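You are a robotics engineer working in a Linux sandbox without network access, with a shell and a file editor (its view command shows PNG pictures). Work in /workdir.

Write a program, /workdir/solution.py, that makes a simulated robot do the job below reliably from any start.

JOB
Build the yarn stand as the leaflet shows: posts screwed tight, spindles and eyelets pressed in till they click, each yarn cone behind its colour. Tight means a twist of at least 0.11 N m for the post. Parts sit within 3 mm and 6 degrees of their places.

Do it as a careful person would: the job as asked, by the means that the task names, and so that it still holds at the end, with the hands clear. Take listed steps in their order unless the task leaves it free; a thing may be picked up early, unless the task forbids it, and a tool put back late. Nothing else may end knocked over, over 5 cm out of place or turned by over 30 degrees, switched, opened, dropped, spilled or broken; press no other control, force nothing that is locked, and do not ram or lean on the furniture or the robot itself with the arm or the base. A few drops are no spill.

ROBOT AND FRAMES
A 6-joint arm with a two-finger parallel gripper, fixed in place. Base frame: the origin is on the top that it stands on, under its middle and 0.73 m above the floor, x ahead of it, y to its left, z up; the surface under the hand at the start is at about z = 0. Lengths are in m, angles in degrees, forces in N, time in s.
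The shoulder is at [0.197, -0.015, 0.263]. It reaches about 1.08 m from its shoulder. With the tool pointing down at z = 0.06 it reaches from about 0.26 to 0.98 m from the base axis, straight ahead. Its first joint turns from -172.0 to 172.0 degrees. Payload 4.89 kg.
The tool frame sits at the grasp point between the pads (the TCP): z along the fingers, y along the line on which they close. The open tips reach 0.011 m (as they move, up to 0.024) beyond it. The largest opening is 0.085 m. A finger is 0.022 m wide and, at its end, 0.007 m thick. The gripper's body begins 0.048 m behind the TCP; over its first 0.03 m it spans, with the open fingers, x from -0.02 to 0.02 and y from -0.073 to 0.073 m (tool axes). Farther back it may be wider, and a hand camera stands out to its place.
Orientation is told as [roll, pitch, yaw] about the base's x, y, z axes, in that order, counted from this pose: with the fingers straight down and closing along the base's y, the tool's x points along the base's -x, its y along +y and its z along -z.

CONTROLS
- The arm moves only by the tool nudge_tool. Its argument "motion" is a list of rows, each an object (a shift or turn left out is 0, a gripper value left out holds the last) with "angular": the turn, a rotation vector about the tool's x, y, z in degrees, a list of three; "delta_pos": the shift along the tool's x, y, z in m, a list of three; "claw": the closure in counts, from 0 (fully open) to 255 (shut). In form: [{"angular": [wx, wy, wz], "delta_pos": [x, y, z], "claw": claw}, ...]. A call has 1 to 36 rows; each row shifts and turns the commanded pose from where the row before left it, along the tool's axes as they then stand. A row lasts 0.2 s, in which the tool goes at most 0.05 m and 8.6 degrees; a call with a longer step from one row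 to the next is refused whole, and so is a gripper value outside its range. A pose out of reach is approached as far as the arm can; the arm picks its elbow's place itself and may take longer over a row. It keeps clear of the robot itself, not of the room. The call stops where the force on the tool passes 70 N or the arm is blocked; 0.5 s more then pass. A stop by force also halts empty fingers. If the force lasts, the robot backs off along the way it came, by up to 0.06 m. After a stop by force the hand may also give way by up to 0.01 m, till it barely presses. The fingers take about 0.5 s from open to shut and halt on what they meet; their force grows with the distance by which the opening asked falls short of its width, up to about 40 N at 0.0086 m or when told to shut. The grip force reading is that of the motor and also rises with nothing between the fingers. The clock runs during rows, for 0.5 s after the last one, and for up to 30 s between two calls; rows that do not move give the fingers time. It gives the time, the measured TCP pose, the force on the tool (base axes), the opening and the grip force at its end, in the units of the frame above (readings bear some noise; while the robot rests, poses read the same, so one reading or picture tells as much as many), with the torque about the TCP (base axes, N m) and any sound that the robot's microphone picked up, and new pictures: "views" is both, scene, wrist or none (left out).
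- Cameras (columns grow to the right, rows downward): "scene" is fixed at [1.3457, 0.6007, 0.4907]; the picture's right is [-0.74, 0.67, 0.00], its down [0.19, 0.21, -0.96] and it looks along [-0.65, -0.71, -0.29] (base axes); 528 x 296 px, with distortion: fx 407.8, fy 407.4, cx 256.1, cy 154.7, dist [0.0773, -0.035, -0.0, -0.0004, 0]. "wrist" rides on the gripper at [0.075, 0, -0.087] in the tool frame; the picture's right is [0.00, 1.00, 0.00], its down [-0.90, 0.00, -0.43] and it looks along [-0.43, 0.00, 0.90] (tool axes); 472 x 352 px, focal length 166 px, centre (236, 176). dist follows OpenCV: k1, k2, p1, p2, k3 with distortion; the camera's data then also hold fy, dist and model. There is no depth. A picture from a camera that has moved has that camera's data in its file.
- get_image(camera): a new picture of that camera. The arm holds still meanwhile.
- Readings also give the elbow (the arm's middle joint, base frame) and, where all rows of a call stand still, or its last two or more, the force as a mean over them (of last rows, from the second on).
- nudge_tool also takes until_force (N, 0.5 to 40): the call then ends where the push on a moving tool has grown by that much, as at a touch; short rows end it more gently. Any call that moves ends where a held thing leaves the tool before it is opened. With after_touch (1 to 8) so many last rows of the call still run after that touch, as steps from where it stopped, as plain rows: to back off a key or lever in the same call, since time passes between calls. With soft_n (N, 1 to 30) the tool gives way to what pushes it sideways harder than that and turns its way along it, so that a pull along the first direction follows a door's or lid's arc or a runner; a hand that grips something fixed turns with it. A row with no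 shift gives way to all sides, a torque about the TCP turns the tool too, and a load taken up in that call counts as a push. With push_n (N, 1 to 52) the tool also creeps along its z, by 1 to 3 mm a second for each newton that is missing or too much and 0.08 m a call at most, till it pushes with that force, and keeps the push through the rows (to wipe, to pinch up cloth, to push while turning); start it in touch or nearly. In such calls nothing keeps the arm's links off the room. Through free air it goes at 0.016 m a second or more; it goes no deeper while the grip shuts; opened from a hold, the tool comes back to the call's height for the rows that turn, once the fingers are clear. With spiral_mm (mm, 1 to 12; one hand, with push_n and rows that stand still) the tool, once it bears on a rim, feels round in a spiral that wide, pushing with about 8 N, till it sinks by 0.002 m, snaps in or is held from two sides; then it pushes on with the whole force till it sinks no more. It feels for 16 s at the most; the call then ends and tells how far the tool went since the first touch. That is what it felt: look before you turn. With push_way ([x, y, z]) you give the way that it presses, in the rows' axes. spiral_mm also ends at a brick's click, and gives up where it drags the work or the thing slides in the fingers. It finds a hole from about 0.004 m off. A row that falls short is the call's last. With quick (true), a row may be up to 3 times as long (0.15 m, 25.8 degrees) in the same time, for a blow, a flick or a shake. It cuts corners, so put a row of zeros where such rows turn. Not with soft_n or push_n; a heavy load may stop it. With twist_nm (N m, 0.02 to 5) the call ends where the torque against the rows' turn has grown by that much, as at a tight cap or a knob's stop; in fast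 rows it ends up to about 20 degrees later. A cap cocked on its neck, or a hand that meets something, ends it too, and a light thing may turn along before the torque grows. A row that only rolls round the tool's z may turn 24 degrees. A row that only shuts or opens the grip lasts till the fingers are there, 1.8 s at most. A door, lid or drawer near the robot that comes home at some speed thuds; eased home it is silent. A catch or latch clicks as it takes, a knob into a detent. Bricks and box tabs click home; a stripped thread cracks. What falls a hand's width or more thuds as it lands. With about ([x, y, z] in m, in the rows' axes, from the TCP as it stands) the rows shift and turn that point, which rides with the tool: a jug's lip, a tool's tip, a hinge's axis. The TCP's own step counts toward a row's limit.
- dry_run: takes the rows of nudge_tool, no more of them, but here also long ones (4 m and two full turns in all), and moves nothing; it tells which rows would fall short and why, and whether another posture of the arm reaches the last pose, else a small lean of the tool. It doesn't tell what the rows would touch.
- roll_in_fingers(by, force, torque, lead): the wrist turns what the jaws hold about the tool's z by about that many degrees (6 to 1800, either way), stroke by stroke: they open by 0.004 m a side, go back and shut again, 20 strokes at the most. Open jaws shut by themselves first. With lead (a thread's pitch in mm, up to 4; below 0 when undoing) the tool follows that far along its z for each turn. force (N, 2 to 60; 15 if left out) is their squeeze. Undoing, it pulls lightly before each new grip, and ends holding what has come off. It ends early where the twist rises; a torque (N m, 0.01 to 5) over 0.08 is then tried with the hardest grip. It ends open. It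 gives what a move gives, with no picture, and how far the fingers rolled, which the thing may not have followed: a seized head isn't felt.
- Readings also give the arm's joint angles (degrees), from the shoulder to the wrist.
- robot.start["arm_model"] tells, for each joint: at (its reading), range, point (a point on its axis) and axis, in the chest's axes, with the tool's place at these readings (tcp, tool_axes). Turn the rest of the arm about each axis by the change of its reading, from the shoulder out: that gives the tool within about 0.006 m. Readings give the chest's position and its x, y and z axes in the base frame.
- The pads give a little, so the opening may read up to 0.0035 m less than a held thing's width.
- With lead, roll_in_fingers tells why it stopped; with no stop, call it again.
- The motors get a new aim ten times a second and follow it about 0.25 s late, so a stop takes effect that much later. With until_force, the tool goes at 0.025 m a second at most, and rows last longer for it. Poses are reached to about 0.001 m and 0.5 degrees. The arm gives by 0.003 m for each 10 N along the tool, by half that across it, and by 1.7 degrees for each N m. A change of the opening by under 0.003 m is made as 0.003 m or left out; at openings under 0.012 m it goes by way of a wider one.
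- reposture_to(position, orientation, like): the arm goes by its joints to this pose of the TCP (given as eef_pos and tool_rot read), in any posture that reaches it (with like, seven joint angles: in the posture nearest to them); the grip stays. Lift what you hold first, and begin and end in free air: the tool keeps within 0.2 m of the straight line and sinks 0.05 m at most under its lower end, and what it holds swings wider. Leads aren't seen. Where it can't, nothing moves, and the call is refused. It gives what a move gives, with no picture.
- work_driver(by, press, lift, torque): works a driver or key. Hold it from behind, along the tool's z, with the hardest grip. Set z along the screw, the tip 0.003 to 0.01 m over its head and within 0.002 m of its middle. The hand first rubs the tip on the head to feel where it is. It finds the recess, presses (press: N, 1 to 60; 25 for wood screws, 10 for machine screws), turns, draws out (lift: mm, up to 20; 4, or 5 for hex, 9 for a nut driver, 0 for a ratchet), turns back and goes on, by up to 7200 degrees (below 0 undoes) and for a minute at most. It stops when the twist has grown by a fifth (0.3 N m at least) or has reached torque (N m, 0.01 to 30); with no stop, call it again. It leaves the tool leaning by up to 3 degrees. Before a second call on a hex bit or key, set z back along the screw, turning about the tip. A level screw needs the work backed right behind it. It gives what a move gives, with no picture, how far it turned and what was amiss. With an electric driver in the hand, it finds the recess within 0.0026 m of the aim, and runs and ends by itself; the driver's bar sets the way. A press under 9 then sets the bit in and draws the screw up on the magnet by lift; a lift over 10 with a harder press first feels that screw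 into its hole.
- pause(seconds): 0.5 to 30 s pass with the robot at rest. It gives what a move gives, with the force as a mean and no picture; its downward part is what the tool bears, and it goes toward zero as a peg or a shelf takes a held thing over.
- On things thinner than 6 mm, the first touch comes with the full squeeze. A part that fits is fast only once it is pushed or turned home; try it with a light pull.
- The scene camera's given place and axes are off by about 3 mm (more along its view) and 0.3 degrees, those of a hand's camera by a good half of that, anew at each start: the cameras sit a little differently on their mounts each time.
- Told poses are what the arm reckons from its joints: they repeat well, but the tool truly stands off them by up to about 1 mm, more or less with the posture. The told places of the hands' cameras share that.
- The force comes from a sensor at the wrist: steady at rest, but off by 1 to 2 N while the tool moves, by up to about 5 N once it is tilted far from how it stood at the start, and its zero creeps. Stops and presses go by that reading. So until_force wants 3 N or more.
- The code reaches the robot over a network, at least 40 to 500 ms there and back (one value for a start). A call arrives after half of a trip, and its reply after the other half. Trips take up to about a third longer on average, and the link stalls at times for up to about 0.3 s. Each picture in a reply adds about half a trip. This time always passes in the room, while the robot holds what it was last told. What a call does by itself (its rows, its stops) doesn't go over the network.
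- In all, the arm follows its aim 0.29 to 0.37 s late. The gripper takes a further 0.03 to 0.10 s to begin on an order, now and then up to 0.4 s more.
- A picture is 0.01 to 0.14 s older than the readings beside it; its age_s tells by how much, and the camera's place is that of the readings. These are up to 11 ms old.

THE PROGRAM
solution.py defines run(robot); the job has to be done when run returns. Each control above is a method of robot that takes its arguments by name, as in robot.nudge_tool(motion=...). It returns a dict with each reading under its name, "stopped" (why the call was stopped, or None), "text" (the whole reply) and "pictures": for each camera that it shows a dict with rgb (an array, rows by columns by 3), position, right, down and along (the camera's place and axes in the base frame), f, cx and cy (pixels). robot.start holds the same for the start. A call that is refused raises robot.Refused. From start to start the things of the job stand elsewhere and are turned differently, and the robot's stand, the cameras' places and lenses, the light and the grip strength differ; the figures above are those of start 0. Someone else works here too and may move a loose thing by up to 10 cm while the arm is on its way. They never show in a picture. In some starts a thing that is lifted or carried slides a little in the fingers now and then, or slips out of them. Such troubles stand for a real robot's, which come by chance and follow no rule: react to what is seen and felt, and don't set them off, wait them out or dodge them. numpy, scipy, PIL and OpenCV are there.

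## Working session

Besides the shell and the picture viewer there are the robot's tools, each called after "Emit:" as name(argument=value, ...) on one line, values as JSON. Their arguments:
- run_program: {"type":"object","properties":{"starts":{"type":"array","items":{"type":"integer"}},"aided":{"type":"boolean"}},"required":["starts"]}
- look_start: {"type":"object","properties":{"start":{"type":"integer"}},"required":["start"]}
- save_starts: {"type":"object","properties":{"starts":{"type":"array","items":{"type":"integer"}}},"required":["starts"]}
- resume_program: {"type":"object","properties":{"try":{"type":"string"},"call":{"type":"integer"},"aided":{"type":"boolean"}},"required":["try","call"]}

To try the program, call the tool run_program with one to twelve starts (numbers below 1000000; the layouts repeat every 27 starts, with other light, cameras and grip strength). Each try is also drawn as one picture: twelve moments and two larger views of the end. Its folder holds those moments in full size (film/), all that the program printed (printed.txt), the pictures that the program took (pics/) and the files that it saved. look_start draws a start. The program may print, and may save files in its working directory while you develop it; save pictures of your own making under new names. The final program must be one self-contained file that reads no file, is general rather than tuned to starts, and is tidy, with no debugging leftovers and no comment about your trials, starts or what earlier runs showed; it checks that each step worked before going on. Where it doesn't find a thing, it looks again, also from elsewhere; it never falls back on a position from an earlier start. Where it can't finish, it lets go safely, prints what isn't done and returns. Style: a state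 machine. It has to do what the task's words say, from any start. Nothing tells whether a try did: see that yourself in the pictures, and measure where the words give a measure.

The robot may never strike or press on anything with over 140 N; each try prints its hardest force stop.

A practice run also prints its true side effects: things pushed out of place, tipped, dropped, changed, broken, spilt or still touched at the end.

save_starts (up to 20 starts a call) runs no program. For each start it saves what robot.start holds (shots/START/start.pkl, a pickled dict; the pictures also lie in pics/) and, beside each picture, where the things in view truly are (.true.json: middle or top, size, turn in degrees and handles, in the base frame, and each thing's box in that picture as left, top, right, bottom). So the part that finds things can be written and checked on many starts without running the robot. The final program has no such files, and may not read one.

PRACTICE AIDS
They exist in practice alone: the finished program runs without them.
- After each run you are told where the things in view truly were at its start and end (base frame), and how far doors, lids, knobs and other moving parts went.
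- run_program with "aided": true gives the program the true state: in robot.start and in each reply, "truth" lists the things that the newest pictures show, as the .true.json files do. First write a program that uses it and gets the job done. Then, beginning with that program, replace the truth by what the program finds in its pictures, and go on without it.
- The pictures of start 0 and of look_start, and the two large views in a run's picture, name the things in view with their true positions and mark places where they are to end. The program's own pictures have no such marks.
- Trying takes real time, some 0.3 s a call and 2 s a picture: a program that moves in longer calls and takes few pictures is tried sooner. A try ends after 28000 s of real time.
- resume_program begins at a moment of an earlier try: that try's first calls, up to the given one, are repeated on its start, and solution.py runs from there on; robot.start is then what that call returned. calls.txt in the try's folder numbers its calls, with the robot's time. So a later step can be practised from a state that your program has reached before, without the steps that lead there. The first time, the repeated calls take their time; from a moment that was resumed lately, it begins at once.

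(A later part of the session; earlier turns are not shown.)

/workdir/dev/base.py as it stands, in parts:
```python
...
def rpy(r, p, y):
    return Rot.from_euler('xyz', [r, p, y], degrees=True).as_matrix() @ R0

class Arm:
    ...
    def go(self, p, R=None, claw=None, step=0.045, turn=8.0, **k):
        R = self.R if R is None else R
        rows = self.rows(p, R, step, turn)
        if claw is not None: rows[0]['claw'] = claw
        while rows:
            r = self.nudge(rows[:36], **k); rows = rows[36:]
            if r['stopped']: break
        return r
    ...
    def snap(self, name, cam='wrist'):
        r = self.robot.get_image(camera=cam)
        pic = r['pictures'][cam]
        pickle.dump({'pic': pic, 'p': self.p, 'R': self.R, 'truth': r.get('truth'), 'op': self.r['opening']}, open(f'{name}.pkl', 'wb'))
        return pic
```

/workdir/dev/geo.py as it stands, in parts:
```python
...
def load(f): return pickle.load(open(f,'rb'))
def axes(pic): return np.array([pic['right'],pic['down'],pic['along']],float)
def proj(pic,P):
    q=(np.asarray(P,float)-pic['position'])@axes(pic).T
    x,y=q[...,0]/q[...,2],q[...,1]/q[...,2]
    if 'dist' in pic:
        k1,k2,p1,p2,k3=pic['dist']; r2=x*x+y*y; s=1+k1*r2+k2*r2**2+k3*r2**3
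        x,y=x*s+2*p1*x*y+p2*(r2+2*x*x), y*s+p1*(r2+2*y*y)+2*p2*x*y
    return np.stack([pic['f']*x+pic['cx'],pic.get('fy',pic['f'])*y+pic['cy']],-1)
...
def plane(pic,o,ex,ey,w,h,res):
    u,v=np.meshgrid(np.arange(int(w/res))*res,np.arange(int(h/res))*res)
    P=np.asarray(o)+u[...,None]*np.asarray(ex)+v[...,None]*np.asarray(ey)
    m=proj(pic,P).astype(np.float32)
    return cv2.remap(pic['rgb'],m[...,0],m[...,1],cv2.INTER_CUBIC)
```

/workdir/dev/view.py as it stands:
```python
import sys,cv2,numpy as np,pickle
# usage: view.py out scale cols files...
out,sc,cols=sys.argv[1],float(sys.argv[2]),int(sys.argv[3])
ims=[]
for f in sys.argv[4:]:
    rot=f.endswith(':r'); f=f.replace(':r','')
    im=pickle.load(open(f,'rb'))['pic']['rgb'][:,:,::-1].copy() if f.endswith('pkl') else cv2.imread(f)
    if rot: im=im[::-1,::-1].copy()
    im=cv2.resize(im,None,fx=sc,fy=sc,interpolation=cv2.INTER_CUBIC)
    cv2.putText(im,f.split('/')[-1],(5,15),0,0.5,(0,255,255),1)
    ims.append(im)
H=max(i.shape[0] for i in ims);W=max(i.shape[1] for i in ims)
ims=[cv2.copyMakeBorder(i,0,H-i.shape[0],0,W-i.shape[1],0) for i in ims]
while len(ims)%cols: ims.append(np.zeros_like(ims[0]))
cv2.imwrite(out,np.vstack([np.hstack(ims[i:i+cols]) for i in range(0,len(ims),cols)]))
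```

Emit:
resume_program(try="runs/006_start0", call=60)

```text
start 0: the program ran to its end; ended at 95 s after 8 calls; force stops 0; side effects: none; picture: runs/007_start0/film.png
truly, at the start (base frame, m): cone holder middle [0.254, -0.407, 0.027], turned -146.0 degrees; yarn cone middle [0.865, -0.392, 0.051], turned -180.0 degrees; cone holder middle [0.058, -0.396, 0.019], turned 51.0 degrees; yarn cone middle [0.78, -0.292, 0.051], turned -180.0 degrees; cone holder middle [0.259, -0.544, 0.019], turned 170.0 degrees; yarn cone middle [0.78, -0.392, 0.051], turned -180.0 degrees; cone holder middle [0.176, -0.277, 0.027], turned 94.0 degrees; yarn cone middle [0.865, -0.292, 0.051], turned -180.0 degrees; guide bar middle [0.535, -0.207, 0.015], turned -180.0 degrees; post middle [0.69, -0.437, 0.095], turned -180.0 degrees; post middle [0.62, -0.437, 0.095], turned -180.0 degrees; cone spindle middle [0.295, -0.222, 0.057], turned -180.0 degrees; cone spindle middle [0.295, -0.292, 0.057], turned -180.0 degrees; cone spindle middle [0.235, -0.222, 0.057], turned -180.0 degrees; cone spindle middle [0.235, -0.292, 0.057], turned -180.0 degrees; eyelet middle [0.885, -0.21, 0.02], turned -180.0 degrees
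truly, at the end (base frame, m): cone holder middle [0.254, -0.407, 0.027], turned -146.0 degrees; yarn cone middle [0.865, -0.392, 0.051], turned -180.0 degrees; cone holder middle [0.058, -0.396, 0.019], turned 51.0 degrees; yarn cone middle [0.78, -0.292, 0.051], turned -180.0 degrees; cone holder middle [0.259, -0.544, 0.019], turned 170.0 degrees; yarn cone middle [0.78, -0.392, 0.051], turned -180.0 degrees; cone holder middle [0.176, -0.277, 0.027], turned 94.0 degrees; yarn cone middle [0.865, -0.292, 0.051], turned -180.0 degrees; guide bar middle [0.535, -0.207, 0.015], turned -180.0 degrees; post middle [0.618, -0.286, 0.04], turned 59.0 degrees; post middle [0.62, -0.437, 0.095], turned -180.0 degrees; cone spindle middle [0.295, -0.222, 0.057], turned -180.0 degrees; cone spindle middle [0.295, -0.292, 0.057], turned -180.0 degrees; cone spindle middle [0.235, -0.222, 0.057], turned -180.0 degrees; cone spindle middle [0.235, -0.292, 0.057], turned -180.0 degrees; eyelet middle [0.885, -0.21, 0.02], turned -180.0 degrees
start t 53.6 p [0.7031, -0.3289, 0.184] [0.3, 0.0, -89.8] F [-0.3, 0.0, 1.0] T [-0.01, -0.01, 0.0] op 0.02 40.4 stop None j [-37.8, 37.4, 0.0, 79.2, 116.7, 89.8, 52.0]
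spiral t 71.0 p [0.7029, -0.3281, 0.1824] [0.2, -0.4, -90.3] F [0.8, 0.3, 7.0] T [-0.04, -0.14, -0.03] op 0.02 39.6 stop None j [-37.7, 37.4, 0.0, 79.5, 117.3, 90.2, 52.6]
02, 0.0001, 1.0]]
roll t 90.1 p [0.701, -0.3271, 0.1784] [0.6, 0.3, -10.1] F [0.2, 0.1, 0.5] T [-0.02, 0.04, 0.01] op 0.0 32.2 stop the grip shut on nothing j [-37.9, 37.7, 0.0, 79.3, 116.5, 89.6, -27.8]
0]]
fingers rolled: 100.0
strokes: 2
stopped: the grip shut on nothing
roll t 92.5 p [0.701, -0.3272, 0.1784] [0.6, 0.3, -10.1] F [0.4, -0.1, 0.2] T [0.0, 0.06, 0.01] op 0.0 32.5 stop the jaws are shut, and hold nothing j [-37.9, 37.7, 0.0, 79.3, 116.5, 89.6, -27.8]
0]]
fingers rolled: 0.0
strokes: 0
stopped: the jaws are shut, and hold nothing
roll t 94.9 p [0.701, -0.3271, 0.1784] [0.6, 0.3, -10.1] F [0.4, 0.0, 0.4] T [-0.02, 0.06, 0.01] op 0.0 32.3 stop the jaws are shut, and hold nothing j [-37.9, 37.7, 0.0, 79.3, 116.5, 89.6, -27.8]
0]]
fingers rolled: 0.0
strokes: 0
stopped: the jaws are shut, and hold nothing
```

```bash
cd /workdir; R=runs/007_start0; python3 dev/view.py dev/v.png 2 2 $R/sp.pkl $R/roll0.pkl; python3 - <<'E'
import sys; sys.path.insert(0,'dev')
from geo import *
R='runs/004_start0/'
ims=[]
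for n in ('kit0','kit1','kit2'):
    p=load(R+n+'.pkl')['pic']
    ims.append(plane(p,[0.735,-0.36,0.030],[-1,0,0],[0,1,0],0.4,0.06,0.00025)[:,:,::-1])
im=np.vstack(ims).copy()
for k in range(3):
  for x in (0.168,0.105,0.035,-0.035,-0.105,-0.168):
    cv2.drawMarker(im,(int((0.2-x)/0.00025),int(0.033/0.00025)+240*k),(0,255,0),0,9)
cv2.imwrite('dev/v2.png',im)
E
```

```text
(no output)
```

View /workdir/dev/v.png

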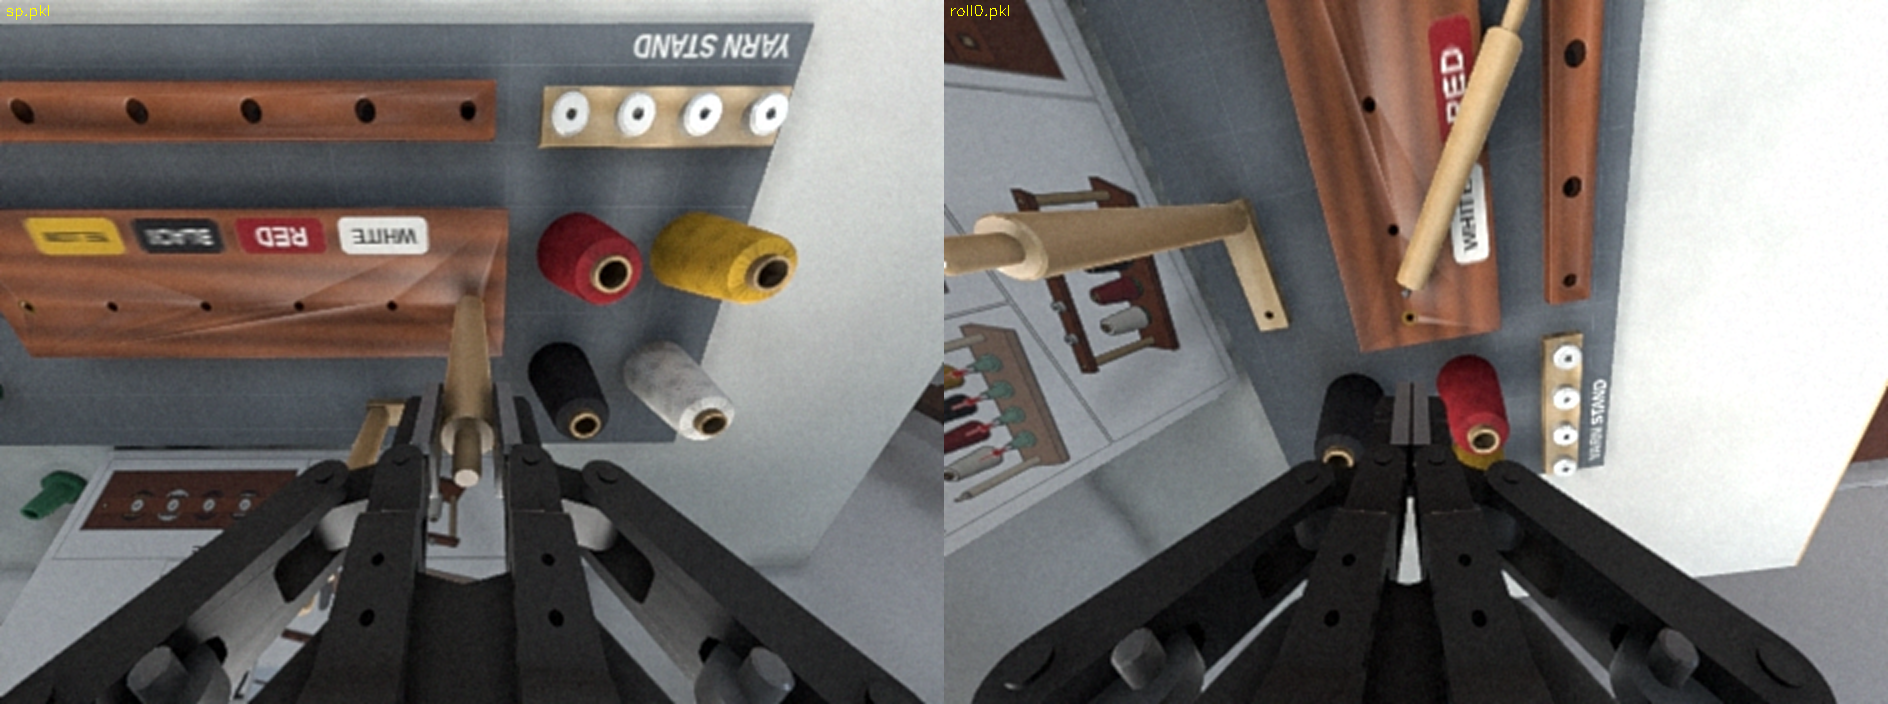

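View /workdir/dev/v2.png

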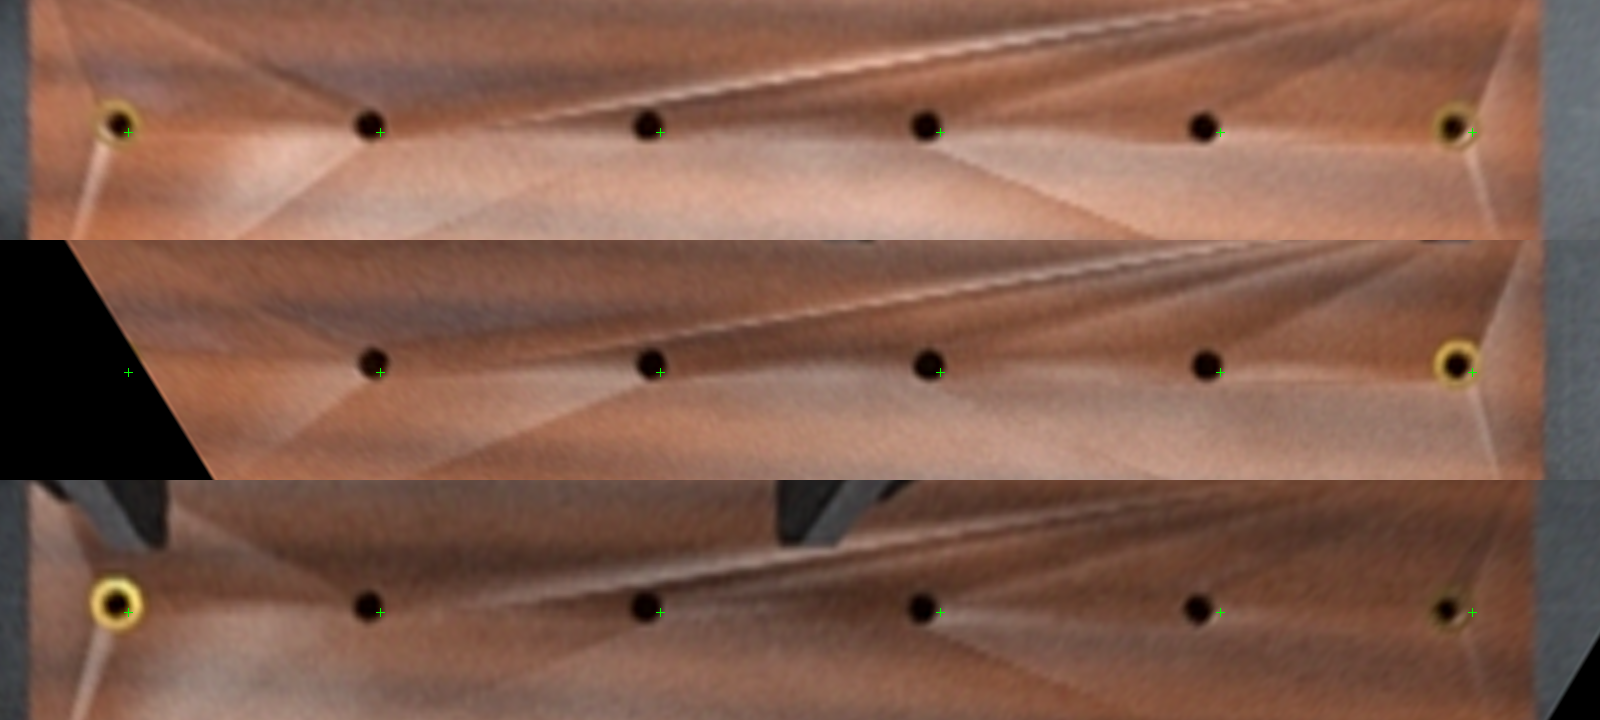

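```bash
cd /workdir
cat > dev/e5.py <<'E'
def run(robot):
    a = Arm(robot)
    a.go([0.3, -0.4, 0.36], rpy(0,0,0))
    a.go([0.535, -0.30, 0.30], rpy(0,0,0)); a.snap('hi0')
    for yaw in (0,-45,-90,-135,-180):
        a.go([0.535, -0.30, 0.23], rpy(0,0,yaw)); a.snap(f'mid{-yaw}')
    a.go([0.5, -0.32, 0.23], rpy(0,0,-90))
    for yaw in (-90,-180,-90,0,90,0):
        a.go([0.5, -0.32, 0.10], rpy(0,0,yaw)); a.snap(f'lo{a.n}'); a.n+=1
    a.go([0.5, -0.32, 0.22], rpy(0,0,-90))
    a.go([0.655, -0.43, 0.22], rpy(0,0,-90)); a.snap('post0')
    a.go([0.655, -0.43, 0.22], rpy(0,0,0)); a.snap('post1')
    a.go([0.655, -0.35, 0.22], rpy(0,0,-90))
    a.go([0.62, -0.33, 0.12], rpy(0,0,-90)); a.snap('post2')
    a.go([0.62, -0.33, 0.22], rpy(0,0,-90))
    a.go([0.82, -0.32, 0.22], rpy(0,0,-90))
    a.go([0.82, -0.32, 0.125], rpy(0,0,-90)); a.snap('cone0')
    a.go([0.82, -0.26, 0.125], rpy(0,0,0)); a.snap('cone1')
    a.go([0.83, -0.21, 0.055], rpy(0,0,0)); a.snap('eye0')
    a.go([0.83, -0.21, 0.125], rpy(0,0,0))
    a.go([0.83, -0.20, 0.125], rpy(0,0,-90))
    a.go([0.83, -0.20, 0.055], rpy(0,0,-90)); a.snap('eye1')
    a.go([0.80, -0.20, 0.15], rpy(0,0,-90))
    a.go([0.265, -0.28, 0.15], rpy(0,0,-90)); a.snap('sp0')
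    a.go([0.28, -0.28, 0.135], rpy(0,0,-180)); a.snap('sp1')
    a.go([0.254, -0.42, 0.135], rpy(0,0,-180))
    a.go([0.254, -0.407, 0.08], rpy(0,0,-180)); a.snap('ho0')
    a.go([0.254, -0.407, 0.08], rpy(0,0,-90)); a.snap('ho1')
    a.go([0.254, -0.46, 0.05], rpy(0,0,-90)); a.snap('ho2')
    a.go([0.254, -0.46, 0.2], rpy(0,0,-90))
E
cat dev/base.py dev/e5.py > solution.py
```

```text
(no output)
```

Emit:
run_program(starts=[0])

```text
start 0: the program ran to its end; ended at 84 s after 59 calls; force stops 0; side effects: none; picture: runs/008_start0/film.png
truly, at the start (base frame, m): cone holder middle [0.254, -0.407, 0.027], turned -146.0 degrees; yarn cone middle [0.865, -0.392, 0.051], turned -180.0 degrees; cone holder middle [0.058, -0.396, 0.019], turned 51.0 degrees; yarn cone middle [0.78, -0.292, 0.051], turned -180.0 degrees; cone holder middle [0.259, -0.544, 0.019], turned 170.0 degrees; yarn cone middle [0.78, -0.392, 0.051], turned -180.0 degrees; cone holder middle [0.176, -0.277, 0.027], turned 94.0 degrees; yarn cone middle [0.865, -0.292, 0.051], turned -180.0 degrees; guide bar middle [0.535, -0.207, 0.015], turned -180.0 degrees; post middle [0.69, -0.437, 0.095], turned -180.0 degrees; post middle [0.62, -0.437, 0.095], turned -180.0 degrees; cone spindle middle [0.295, -0.222, 0.057], turned -180.0 degrees; cone spindle middle [0.295, -0.292, 0.057], turned -180.0 degrees; cone spindle middle [0.235, -0.222, 0.057], turned -180.0 degrees; cone spindle middle [0.235, -0.292, 0.057], turned -180.0 degrees; eyelet middle [0.885, -0.21, 0.02], turned -180.0 degrees
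truly, at the end (base frame, m): cone holder middle [0.254, -0.407, 0.027], turned -146.0 degrees; yarn cone middle [0.865, -0.392, 0.051], turned -180.0 degrees; cone holder middle [0.058, -0.396, 0.019], turned 51.0 degrees; yarn cone middle [0.78, -0.292, 0.051], turned -180.0 degrees; cone holder middle [0.259, -0.544, 0.019], turned 170.0 degrees; yarn cone middle [0.78, -0.392, 0.051], turned -180.0 degrees; cone holder middle [0.176, -0.277, 0.027], turned 94.0 degrees; yarn cone middle [0.865, -0.292, 0.051], turned -180.0 degrees; guide bar middle [0.535, -0.207, 0.015], turned -180.0 degrees; post middle [0.69, -0.437, 0.095], turned -180.0 degrees; post middle [0.62, -0.437, 0.095], turned -180.0 degrees; cone spindle middle [0.295, -0.222, 0.057], turned -180.0 degrees; cone spindle middle [0.295, -0.292, 0.057], turned -180.0 degrees; cone spindle middle [0.235, -0.222, 0.057], turned -180.0 degrees; cone spindle middle [0.235, -0.292, 0.057], turned -180.0 degrees; eyelet middle [0.885, -0.21, 0.02], turned -180.0 degrees
```

```bash
cd /workdir; R=runs/008_start0; python3 dev/view.py dev/v.png 1.0 4 $R/{hi0,mid0,mid45,mid180,post0,post1,post2,cone0,cone1,eye0,eye1,sp0,sp1,ho0,ho1,ho2}.pkl; cat > dev/cal0.py <<'E'
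import sys,glob; sys.path.insert(0,'dev')
from geo import *
from scipy.spatial.transform import Rotation as Rot
from scipy.optimize import least_squares
R='runs/008_start0/'
def hole(pic,P,r=0.004):
    res=0.00025; w=0.028
    for it in range(2):
        im=plane(pic,np.array(P)-[w/2,w/2,0],[1,0,0],[0,1,0],w,w,res).astype(float)
        g=im[...,0]
        b=cv2.GaussianBlur(g,(0,0),6)
        m=int(0.006/res)
        y,x=np.unravel_index(np.argmin(b[m:-m,m:-m]),b[m:-m,m:-m].shape); y+=m;x+=m
        yy,xx=np.mgrid[:g.shape[0],:g.shape[1]]; d=np.hypot(xx-x,yy-y)*res
        ring=g[(d>r+0.002)&(d<r+0.004)]
        bg=np.median(ring); lo=b[y,x]
        if lo>0.55*bg or np.percentile(ring,3)<0.55*bg: return None
        t=lo+(bg-lo)*0.6
        wgt=np.clip((t-g)/(t-lo)*2,0,1)*(d<r+0.003)
        P=np.array(P)+[(wgt*xx).sum()/wgt.sum()*res-w/2,(wgt*yy).sum()/wgt.sum()*res-w/2,0]
    return P
X=[0.168,0.105,0.035,-0.035,-0.105,-0.168]
obs=[]
for f in sorted(glob.glob(R+'*.pkl')+glob.glob('runs/004_start0/kit*.pkl')):
    d=load(f);pic=d['pic']
    for j,x in enumerate(X):
        P=[0.535+x,-0.327,0.03]; uv=proj(pic,P)
        if not(10<uv[0]<462 and 10<uv[1]<342) or (P-pic['position'])@pic['along']<0: continue
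        if np.linalg.norm(P-pic['position'])>0.36: continue
        Q=hole(pic,P)
        if Q is not None: obs.append((f,pic,j,proj(pic,Q),d))
def fix(pic,c):
    A=axes(pic); q=dict(pic)
    q['position']=pic['position']+c[:3]@A
    B=Rot.from_rotvec(c[3:6]).as_matrix()@A
    q['right'],q['down'],q['along']=B
    if len(c)>6: q['f']=pic['f']*(1+c[6])
    return q
for nf in (6,7):
    def res(x):
        H=x[nf:].reshape(6,3)
        return np.concatenate([np.concatenate([proj(fix(p,x[:nf]),H[j])-uv for f,p,j,uv,d in obs]),[(H[:,2].mean()-0.03)*1e4]])
    x0=np.concatenate([np.zeros(nf),np.array([[0.535+x,-0.327,0.03] for x in X]).ravel()])
    s=least_squares(res,x0,loss='soft_l1',f_scale=0.3,x_scale=0.001)
    print(len(obs),s.x[:3]*1000,np.degrees(s.x[3:6]),s.x[6:nf],'rms',np.median(abs(s.fun)));print(np.round(s.x[nf:].reshape(6,3)-[0.535,-0.327,0],4))
    if nf==6:
        np.save('dev/cal0.npy',s.x[:6]); r=s.fun[:-1].reshape(-1,2)
        for f in sorted(set(o[0] for o in obs)):
            k=[i for i,o in enumerate(obs) if o[0]==f]; print(f[-12:],len(k),np.round(r[k].mean(0),2),np.round(r[k].std(0),2))
d=obs[0][4];print(d['R'].T@(d['pic']['position']-d['p']), axes(d['pic'])@d['R'])
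E
python3 dev/cal0.py
```

```text
115 [ 2.05228015  0.67640868 -1.41351846] [-0.01463775 -0.06679278  0.10477343] [] rms 0.1274309249382668
[[ 0.1737 -0.0021  0.0304]
 [ 0.1107 -0.0025  0.03  ]
 [ 0.0406 -0.0027  0.0301]
 [-0.0293 -0.0024  0.0299]
 [-0.0994 -0.0023  0.0297]
 [-0.1623 -0.0023  0.0299]]
rt0/kit0.pkl 6 [-0.    0.14] [0.08 0.03]
rt0/kit1.pkl 5 [ 0.07 -0.17] [0.13 0.1 ]
rt0/kit2.pkl 6 [-0.2  -0.02] [0.28 0.11]
rt0/kit3.pkl 4 [-0.14 -0.12] [0.12 0.08]
rt0/kit4.pkl 6 [-0.01  0.24] [0.09 0.03]
rt0/kit5.pkl 2 [-0.24  0.4 ] [0.06 0.03]
rt0/kit6.pkl 1 [-0.11 -0.4 ] [0. 0.]
rt0/kit7.pkl 1 [-0.13  0.02] [0. 0.]
rt0/kit8.pkl 2 [ 0.02 -0.07] [0.02 0.07]
t0/cone0.pkl 3 [-0.1  0.1] [0.08 0.04]
t0/cone1.pkl 1 [-0.1   0.27] [0. 0.]
art0/hi0.pkl 1 [ 0.22 -0.06] [0. 0.]
art0/ho0.pkl 1 [-0.14 -0.89] [0. 0.]
art0/ho1.pkl 1 [-0.46  0.04] [0. 0.]
art0/lo0.pkl 6 [0.13 0.33] [0.4  0.08]
art0/lo1.pkl 4 [-0.07 -0.18] [0.15 0.11]
art0/lo2.pkl 6 [-0.15 -0.02] [0.12 0.15]
art0/lo3.pkl 4 [ 0.04 -0.07] [0.2 0.2]
art0/lo4.pkl 6 [-0.11 -0.14] [0.32 0.13]
art0/lo5.pkl 4 [ 0.18 -0.09] [0.16 0.1 ]
rt0/mid0.pkl 5 [ 0.39 -0.  ] [0.06 0.12]
0/mid135.pkl 5 [-0.13  0.03] [0.05 0.04]
0/mid180.pkl 5 [0.06 0.03] [0.1 0.2]
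t0/mid45.pkl 5 [ 0.15 -0.07] [0.16 0.06]
t0/mid90.pkl 6 [0.06 0.05] [0.05 0.06]
t0/post0.pkl 5 [0.02 0.1 ] [0.2  0.05]
t0/post1.pkl 4 [ 0.36 -0.12] [0.05 0.13]
t0/post2.pkl 6 [0.33 0.  ] [0.22 0.09]
art0/sp0.pkl 3 [-0.18 -0.06] [0.05 0.07]
art0/sp1.pkl 1 [-0.05  0.12] [0. 0.]
115 [ 2.04394095  0.65852416 -1.19795124] [-0.00980616 -0.06823366  0.10593105] [-0.00108311] rms 0.1302543293643339
[[ 0.1737 -0.0021  0.0304]
 [ 0.1107 -0.0025  0.03  ]
 [ 0.0406 -0.0027  0.0301]
 [-0.0293 -0.0024  0.0299]
 [-0.0994 -0.0023  0.0297]
 [-0.1624 -0.0023  0.0299]]
[ 0.07530316  0.00025423 -0.08680058] [[ 4.36029629e-04  1.00000938e+00 -2.04534785e-03]
 [-9.03010660e-01 -4.21657912e-04 -4.29599918e-01]
 [-4.29703535e-01  2.02594916e-03  9.02997839e-01]]
```

View /workdir/dev/v.png

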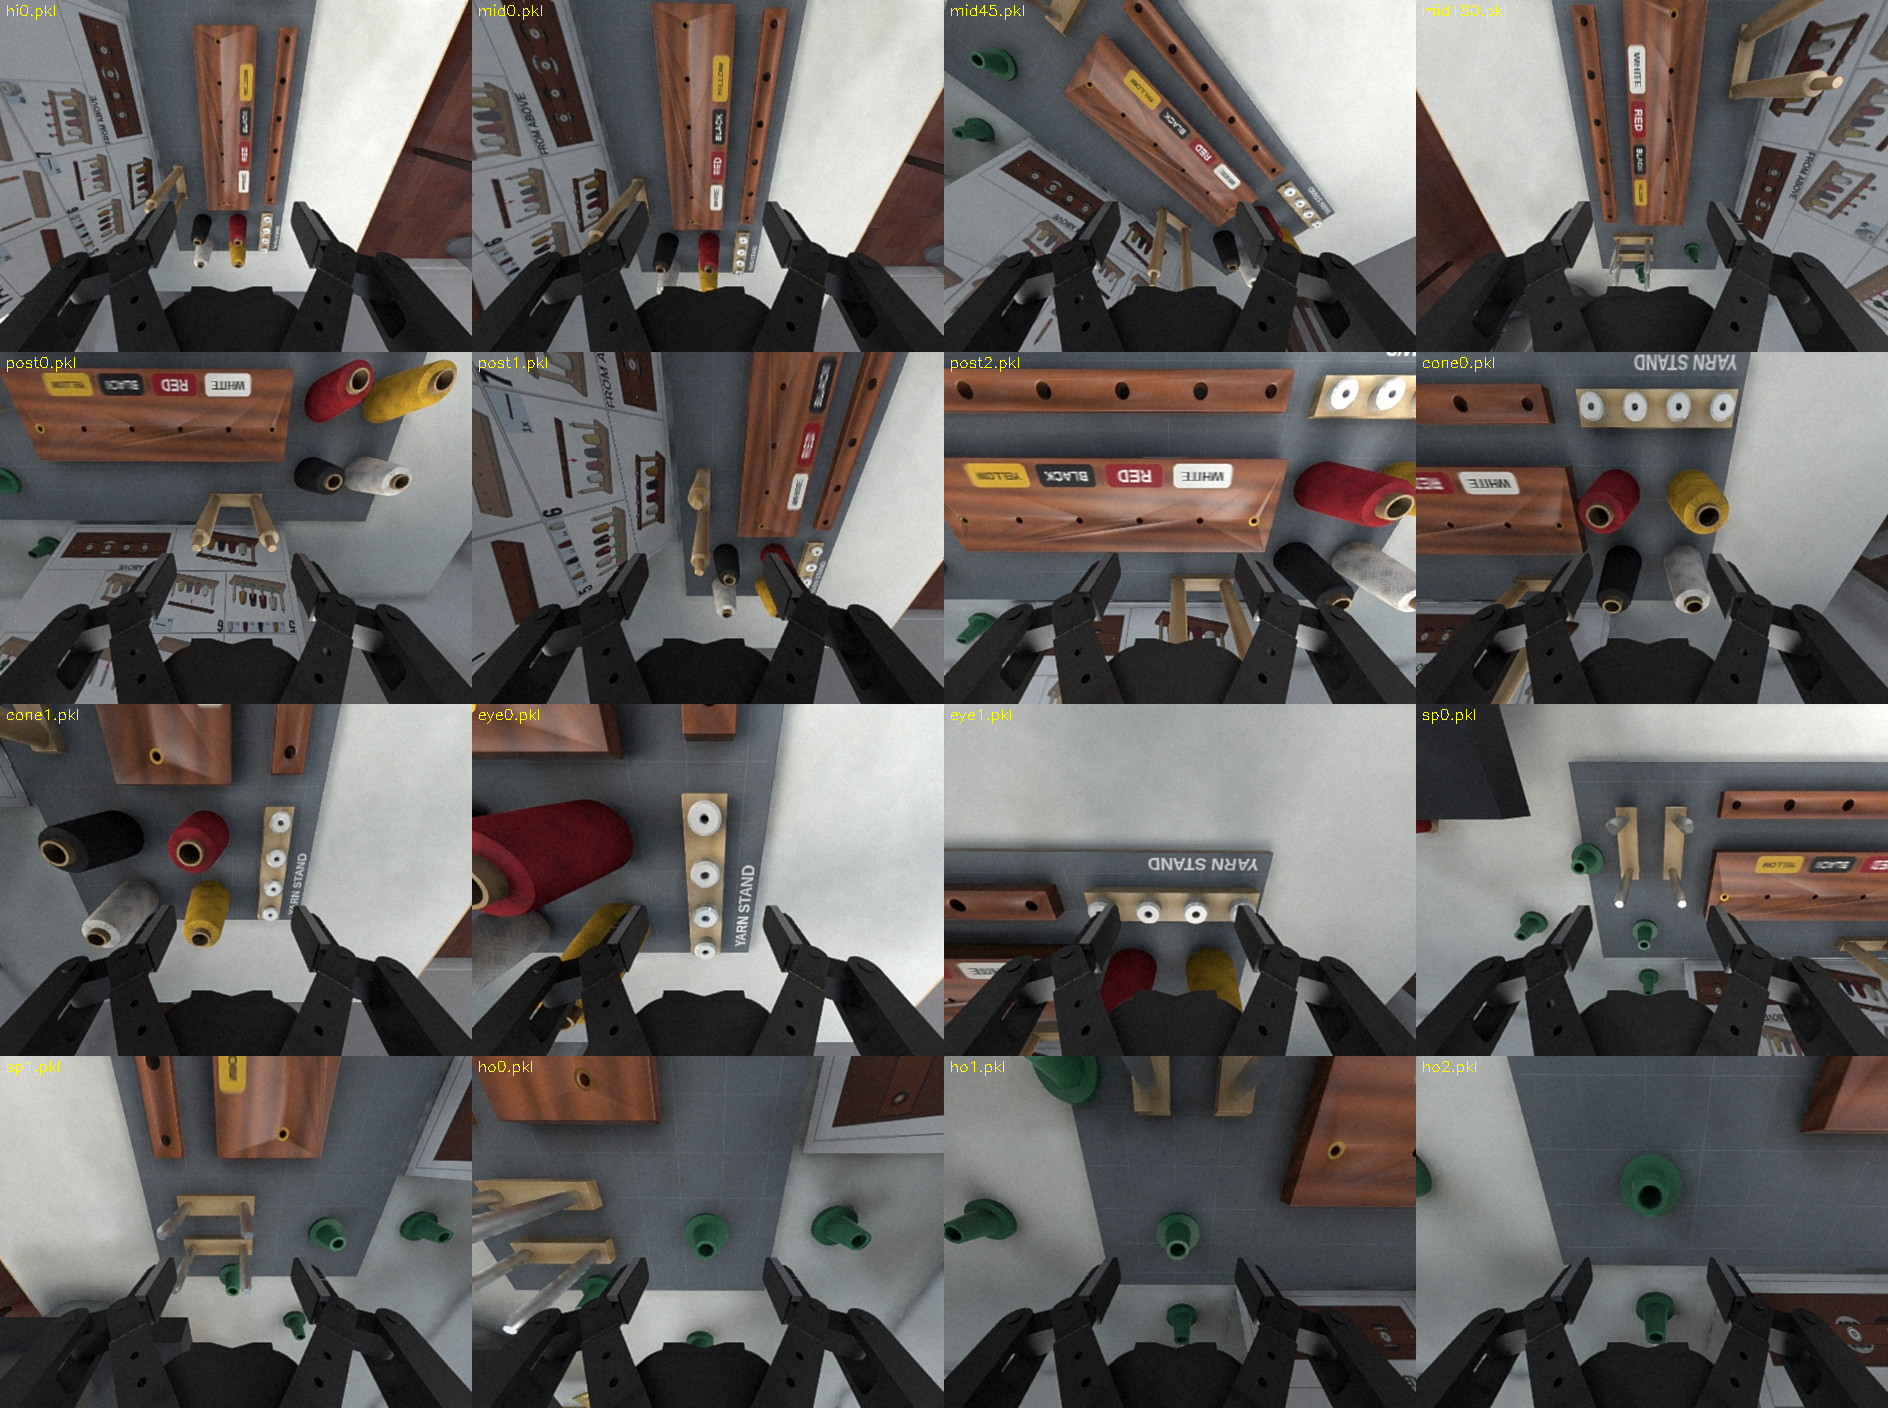

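```bash
cd /workdir; cat >> dev/geo.py <<'E'
from scipy.spatial.transform import Rotation as Rot
def fix(pic,c):
    A=axes(pic); q=dict(pic)
    q['position']=pic['position']+c[:3]@A
    q['right'],q['down'],q['along']=Rot.from_rotvec(c[3:6]).as_matrix()@A
    return q
def overlay(pic,P,prof,size=440,axis=(0,0,1),draw=True):
    axis=np.array(axis,float); e1=np.cross(axis,[1,0.01,0]); e1/=np.linalg.norm(e1); e2=np.cross(axis,e1)
    t=np.linspace(0,2*np.pi,28,endpoint=False)
    C=np.array([proj(pic,np.array(P)+h*axis+r*(np.cos(t)[:,None]*e1+np.sin(t)[:,None]*e2)) for r,h in prof])
    lo=C.reshape(-1,2).min(0)-5;hi=C.reshape(-1,2).max(0)+5; s=size/max(hi-lo); c=(lo+hi)/2
    M=np.array([[s,0,size/2-s*c[0]],[0,s,size/2-s*c[1]]])
    im=cv2.warpAffine(pic['rgb'][:,:,::-1],M,(size,size),flags=cv2.INTER_CUBIC)
    im=cv2.convertScaleAbs(im,alpha=1.4)
    if draw:
      for k,cc in enumerate(C):
        for u in cc: cv2.circle(im,tuple(np.round((u-c)*s+size/2).astype(int)),1,[(255,0,255),(255,255,0)][k%2],-1)
    return im
def grid(ims,cols):
    ims=list(ims)
    while len(ims)%cols: ims.append(np.zeros_like(ims[0]))
    return np.vstack([np.hstack(ims[i:i+cols]) for i in range(0,len(ims),cols)])
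E
cat > /tmp/t.py <<'E'
import sys; sys.path.insert(0,'dev')
from geo import *
c=np.load('dev/cal0.npy')
L=lambda n,R='runs/008_start0/': fix(load(R+n+'.pkl')['pic'],c)
post=[(0.003,0),(0.01,0.009),(0.01,0.149),(0.005,0.149),(0.005,0.167)]
sp=[(0.006,0.010),(0.006,0.090),(0.004,0.094)]
ho=[(0.022,0),(0.022,0.005),(0.014,0.005),(0.010,0.038),(0.0065,0.038)]
co=[(0.027,0.003),(0.019,0.079),(0.011,0.079),(0.011,0.085),(0.008,0.085)]
ey=[(0.011,0.011),(0.011,0.019),(0.003,0.019)]
ims=[overlay(L('down','runs/006_start0/'),[0.62,-0.437,0.011],post),overlay(L('down','runs/006_start0/'),[0.62,-0.437,0.011],post[2:]),
overlay(L('sp1'),[0.295,-0.222,0.01],sp),overlay(L('ho0'),[0.235,-0.292,0.01],sp),
overlay(L('ho0'),[0.254,-0.407,0.008],ho),overlay(L('ho2'),[0.259,-0.544,0.0],ho),overlay(L('ho1'),[0.058,-0.396,0.0],ho),overlay(L('eye0'),[0.765,-0.21,0.01],ey),
overlay(L('cone0'),[0.865,-0.292,0.008],co),overlay(L('post2'),[0.78,-0.292,0.008],co),overlay(L('eye0'),[0.845,-0.21,0.01],ey),overlay(L('eye0'),[0.885,-0.21,0.01],ey)]
cv2.imwrite('dev/v.png',grid(ims,4))
E
python3 /tmp/t.py
```

```text
(no output)
```

View /workdir/dev/v.png

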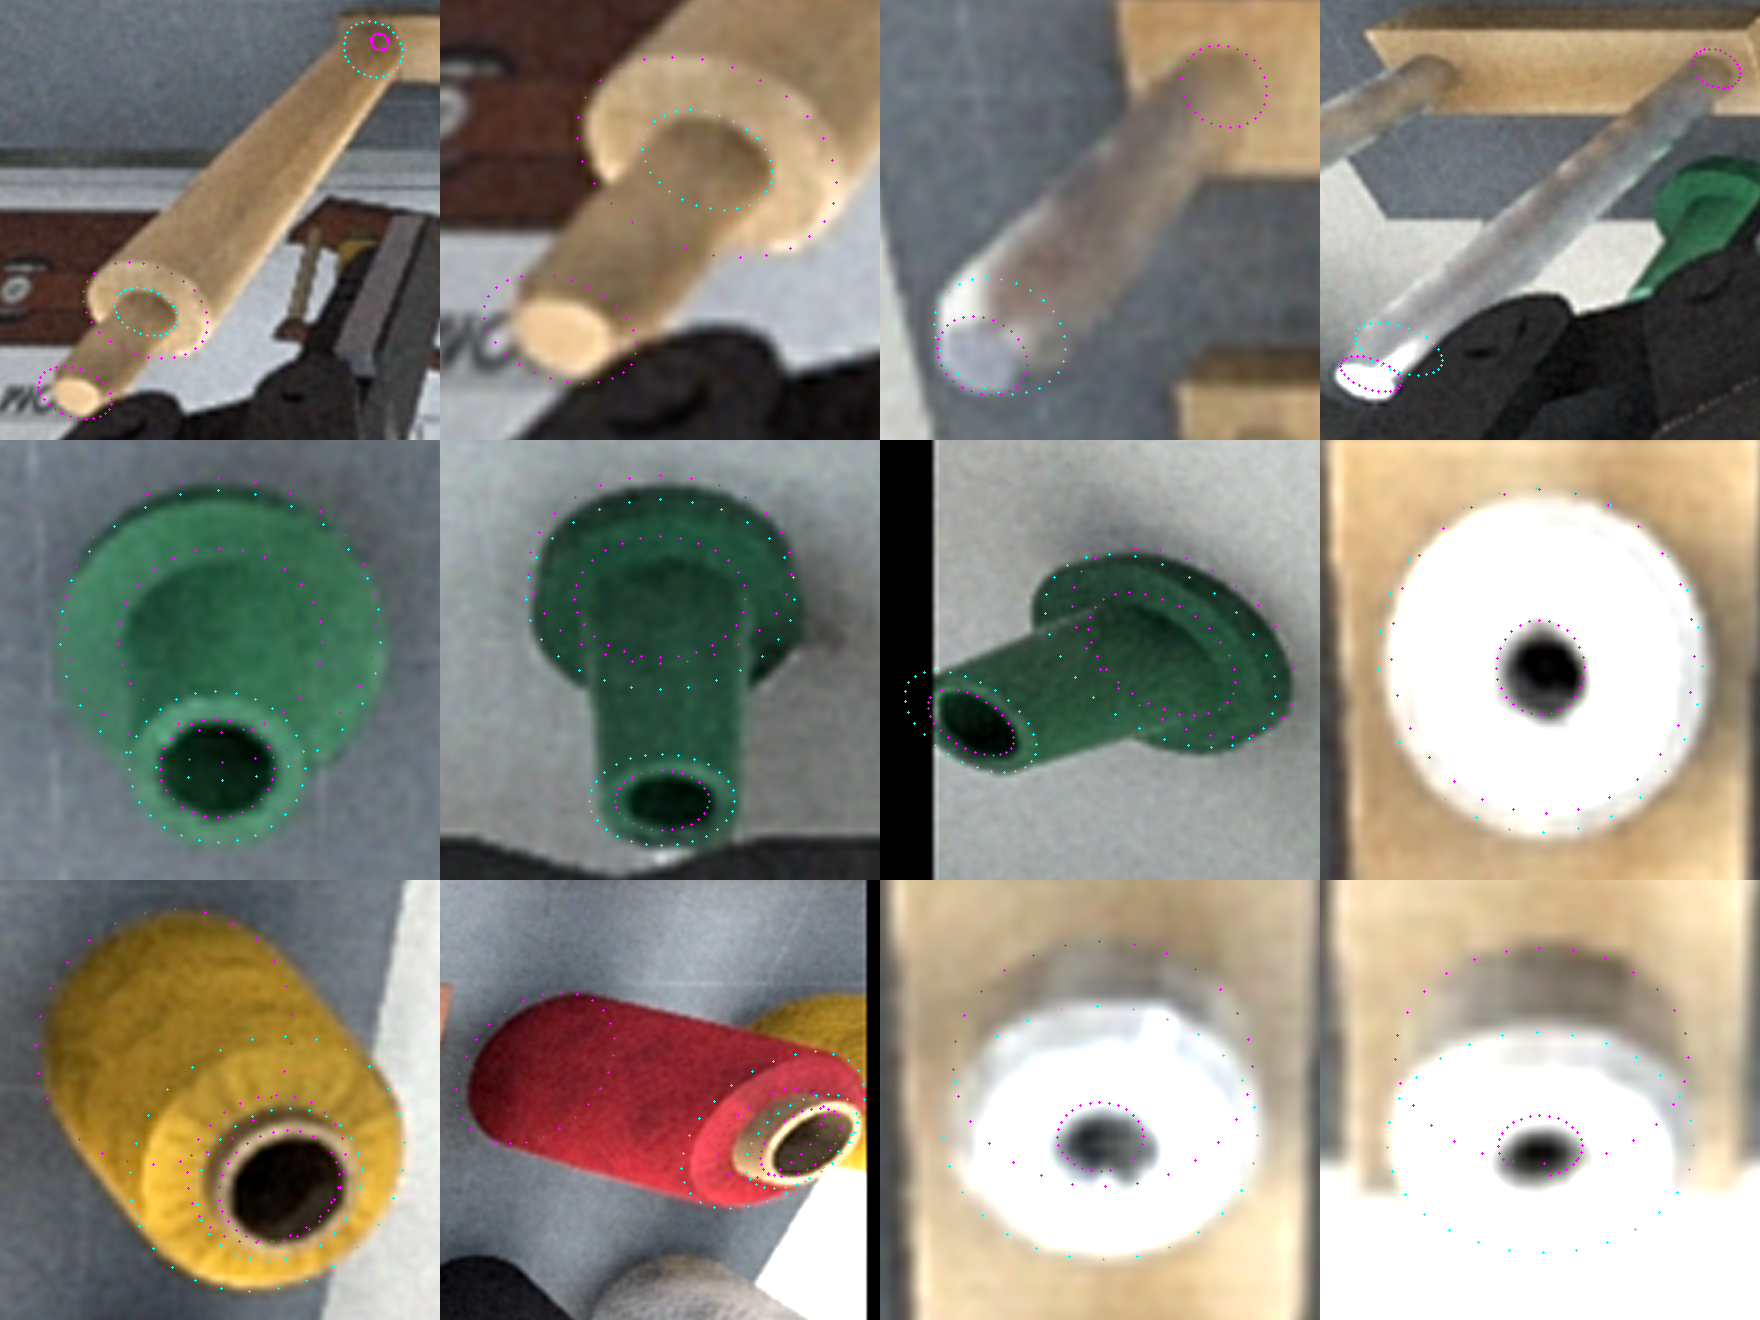

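```bash
cd /workdir
cat > dev/base.py <<'E'
import numpy as np, cv2, pickle, time
from scipy.spatial.transform import Rotation as Rot

R0 = np.diag([-1.0, 1.0, -1.0])
def rpy(r, p, y):
    return Rot.from_euler('xyz', [r, p, y], degrees=True).as_matrix() @ R0

class Arm:
    def __init__(self, robot):
        self.robot = robot
        self.n = 0
        self.take(robot.start)
        self.cp, self.cR = self.p.copy(), self.R.copy()
        self.k = 1
    def take(self, r):
        self.r = r
        self.p = np.array(r['eef_pos'], float)
        self.R = rpy(*r['tool_rot'])
        return r
    def sync(self):
        self.cp, self.cR = self.p.copy(), self.R.copy(); self.k = 1
    def rows(self, p, R, step=0.045, turn=8.0):
        d = np.asarray(p, float) - self.cp
        w = Rot.from_matrix(self.cR.T @ R).as_rotvec()
        n = int(max(1, np.ceil(np.linalg.norm(d) / step), np.ceil(np.degrees(np.linalg.norm(w)) / turn)))
        out = []
        for i in range(n):
            Ri = self.cR @ Rot.from_rotvec(w * i / n).as_matrix()
            out.append({'delta_pos': (Ri.T @ d / n).tolist(), 'angular': np.degrees(w / n).tolist()})
        return out
    def nudge(self, rows, **k):
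        r = self.take(self.robot.nudge_tool(motion=rows, **k))
        for row in rows:
            self.cp = self.cp + self.cR @ np.array(row.get('delta_pos', [0,0,0]), float)
            self.cR = self.cR @ Rot.from_rotvec(row.get('angular', [0,0,0]), degrees=True).as_matrix()
        F = np.array(r['wrist_force'])
        if r['stopped'] or 'push_n' in k:
            self.cp[2] = self.p[2] - F[2]*0.0003
            if 'twist_nm' in k or 'spiral_mm' in k: self.sync(); self.cp[2] -= F[2]*0.0003
        elif np.linalg.norm(F) < 2.5:
            self.k = min(self.k + 1, 5)
            self.cp += (self.p - self.cp) / self.k
            self.cR = self.cR @ Rot.from_rotvec(Rot.from_matrix(self.cR.T @ self.R).as_rotvec() / self.k).as_matrix()
        return r
    def go(self, p, R=None, claw=None, step=0.045, turn=8.0, **k):
        R = self.cR if R is None else R
        rows = self.rows(p, R, step, turn)
        if claw is not None: rows[0]['claw'] = claw
        while rows:
            r = self.nudge(rows[:36], **k); rows = rows[36:]
            if r['stopped']: break
        return r
    def show(self, tag=''):
        r = self.r
        extra = {k: v for k, v in r.items() if k not in ('stopped', 'text', 'time', 'eef_pos', 'tool_rot', 'wrist_force', 'ft_torque', 'opening', 'grasp_force', 'joint angles', 'elbow', "joints allow a turn about the tool's z of", 'chest position', 'chest axes', 'truth', 'pictures', 'arm_model')}
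        print(tag, r['time'], r['eef_pos'], r['tool_rot'], 'F', r['wrist_force'], 'T', r['ft_torque'], 'op', r['opening'], r['grasp_force'], 'j7', r['joint angles'][-1], (r['stopped'] or '')[:90], extra or '')
    def snap(self, name, cam='wrist'):
        r = self.robot.get_image(camera=cam)
        pic = r['pictures'][cam]
        pickle.dump({'pic': pic, 'p': self.p, 'R': self.R, 'truth': r.get('truth'), 'op': self.r['opening']}, open(f'{name}.pkl', 'wb'))
        return pic
E
cat > dev/e6.py <<'E'
def run(robot):
    a = Arm(robot)
    a.go([0.3, -0.4, 0.36], rpy(0,0,0))
    a.go([0.535, -0.33, 0.30], rpy(0,0,0))
    a.go([0.69, -0.437, 0.24], rpy(0,0,0), claw=110); a.show('above')
    a.go([0.69, -0.437, 0.15], rpy(0,0,0), step=0.02); a.show('down')
    a.nudge([{'claw':255}]); a.show('grip');a.snap('grip')
    a.go([0.69, -0.437, 0.19], step=0.01); a.show('lift')
    H = np.array([0.7086, -0.3292])
    a.go([*H, 0.19], rpy(0,0,125), step=0.02); a.show('over'); a.snap('over')
    a.go([*H, 0.174], step=0.01); a.show('near')
    for z in (0.171, 0.169, 0.167, 0.165):
        r = a.go([*H, z], step=0.002, until_force=3); a.show('touch')
        if r['stopped']: break
    a.go([*H, 0.155], step=0.002, until_force=4); a.show('touch');a.snap('touch')
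    for i in range(4):
        a.nudge([{'angular':[0,0,10]}]*8, push_n=5, twist_nm=0.15); a.show('turn')
    a.snap('turned')
    a.go(a.cp + [0,0,0.005], step=0.001, until_force=5); a.show('pull')
E
cat dev/base.py dev/e6.py > solution.py
```

```text
(no output)
```

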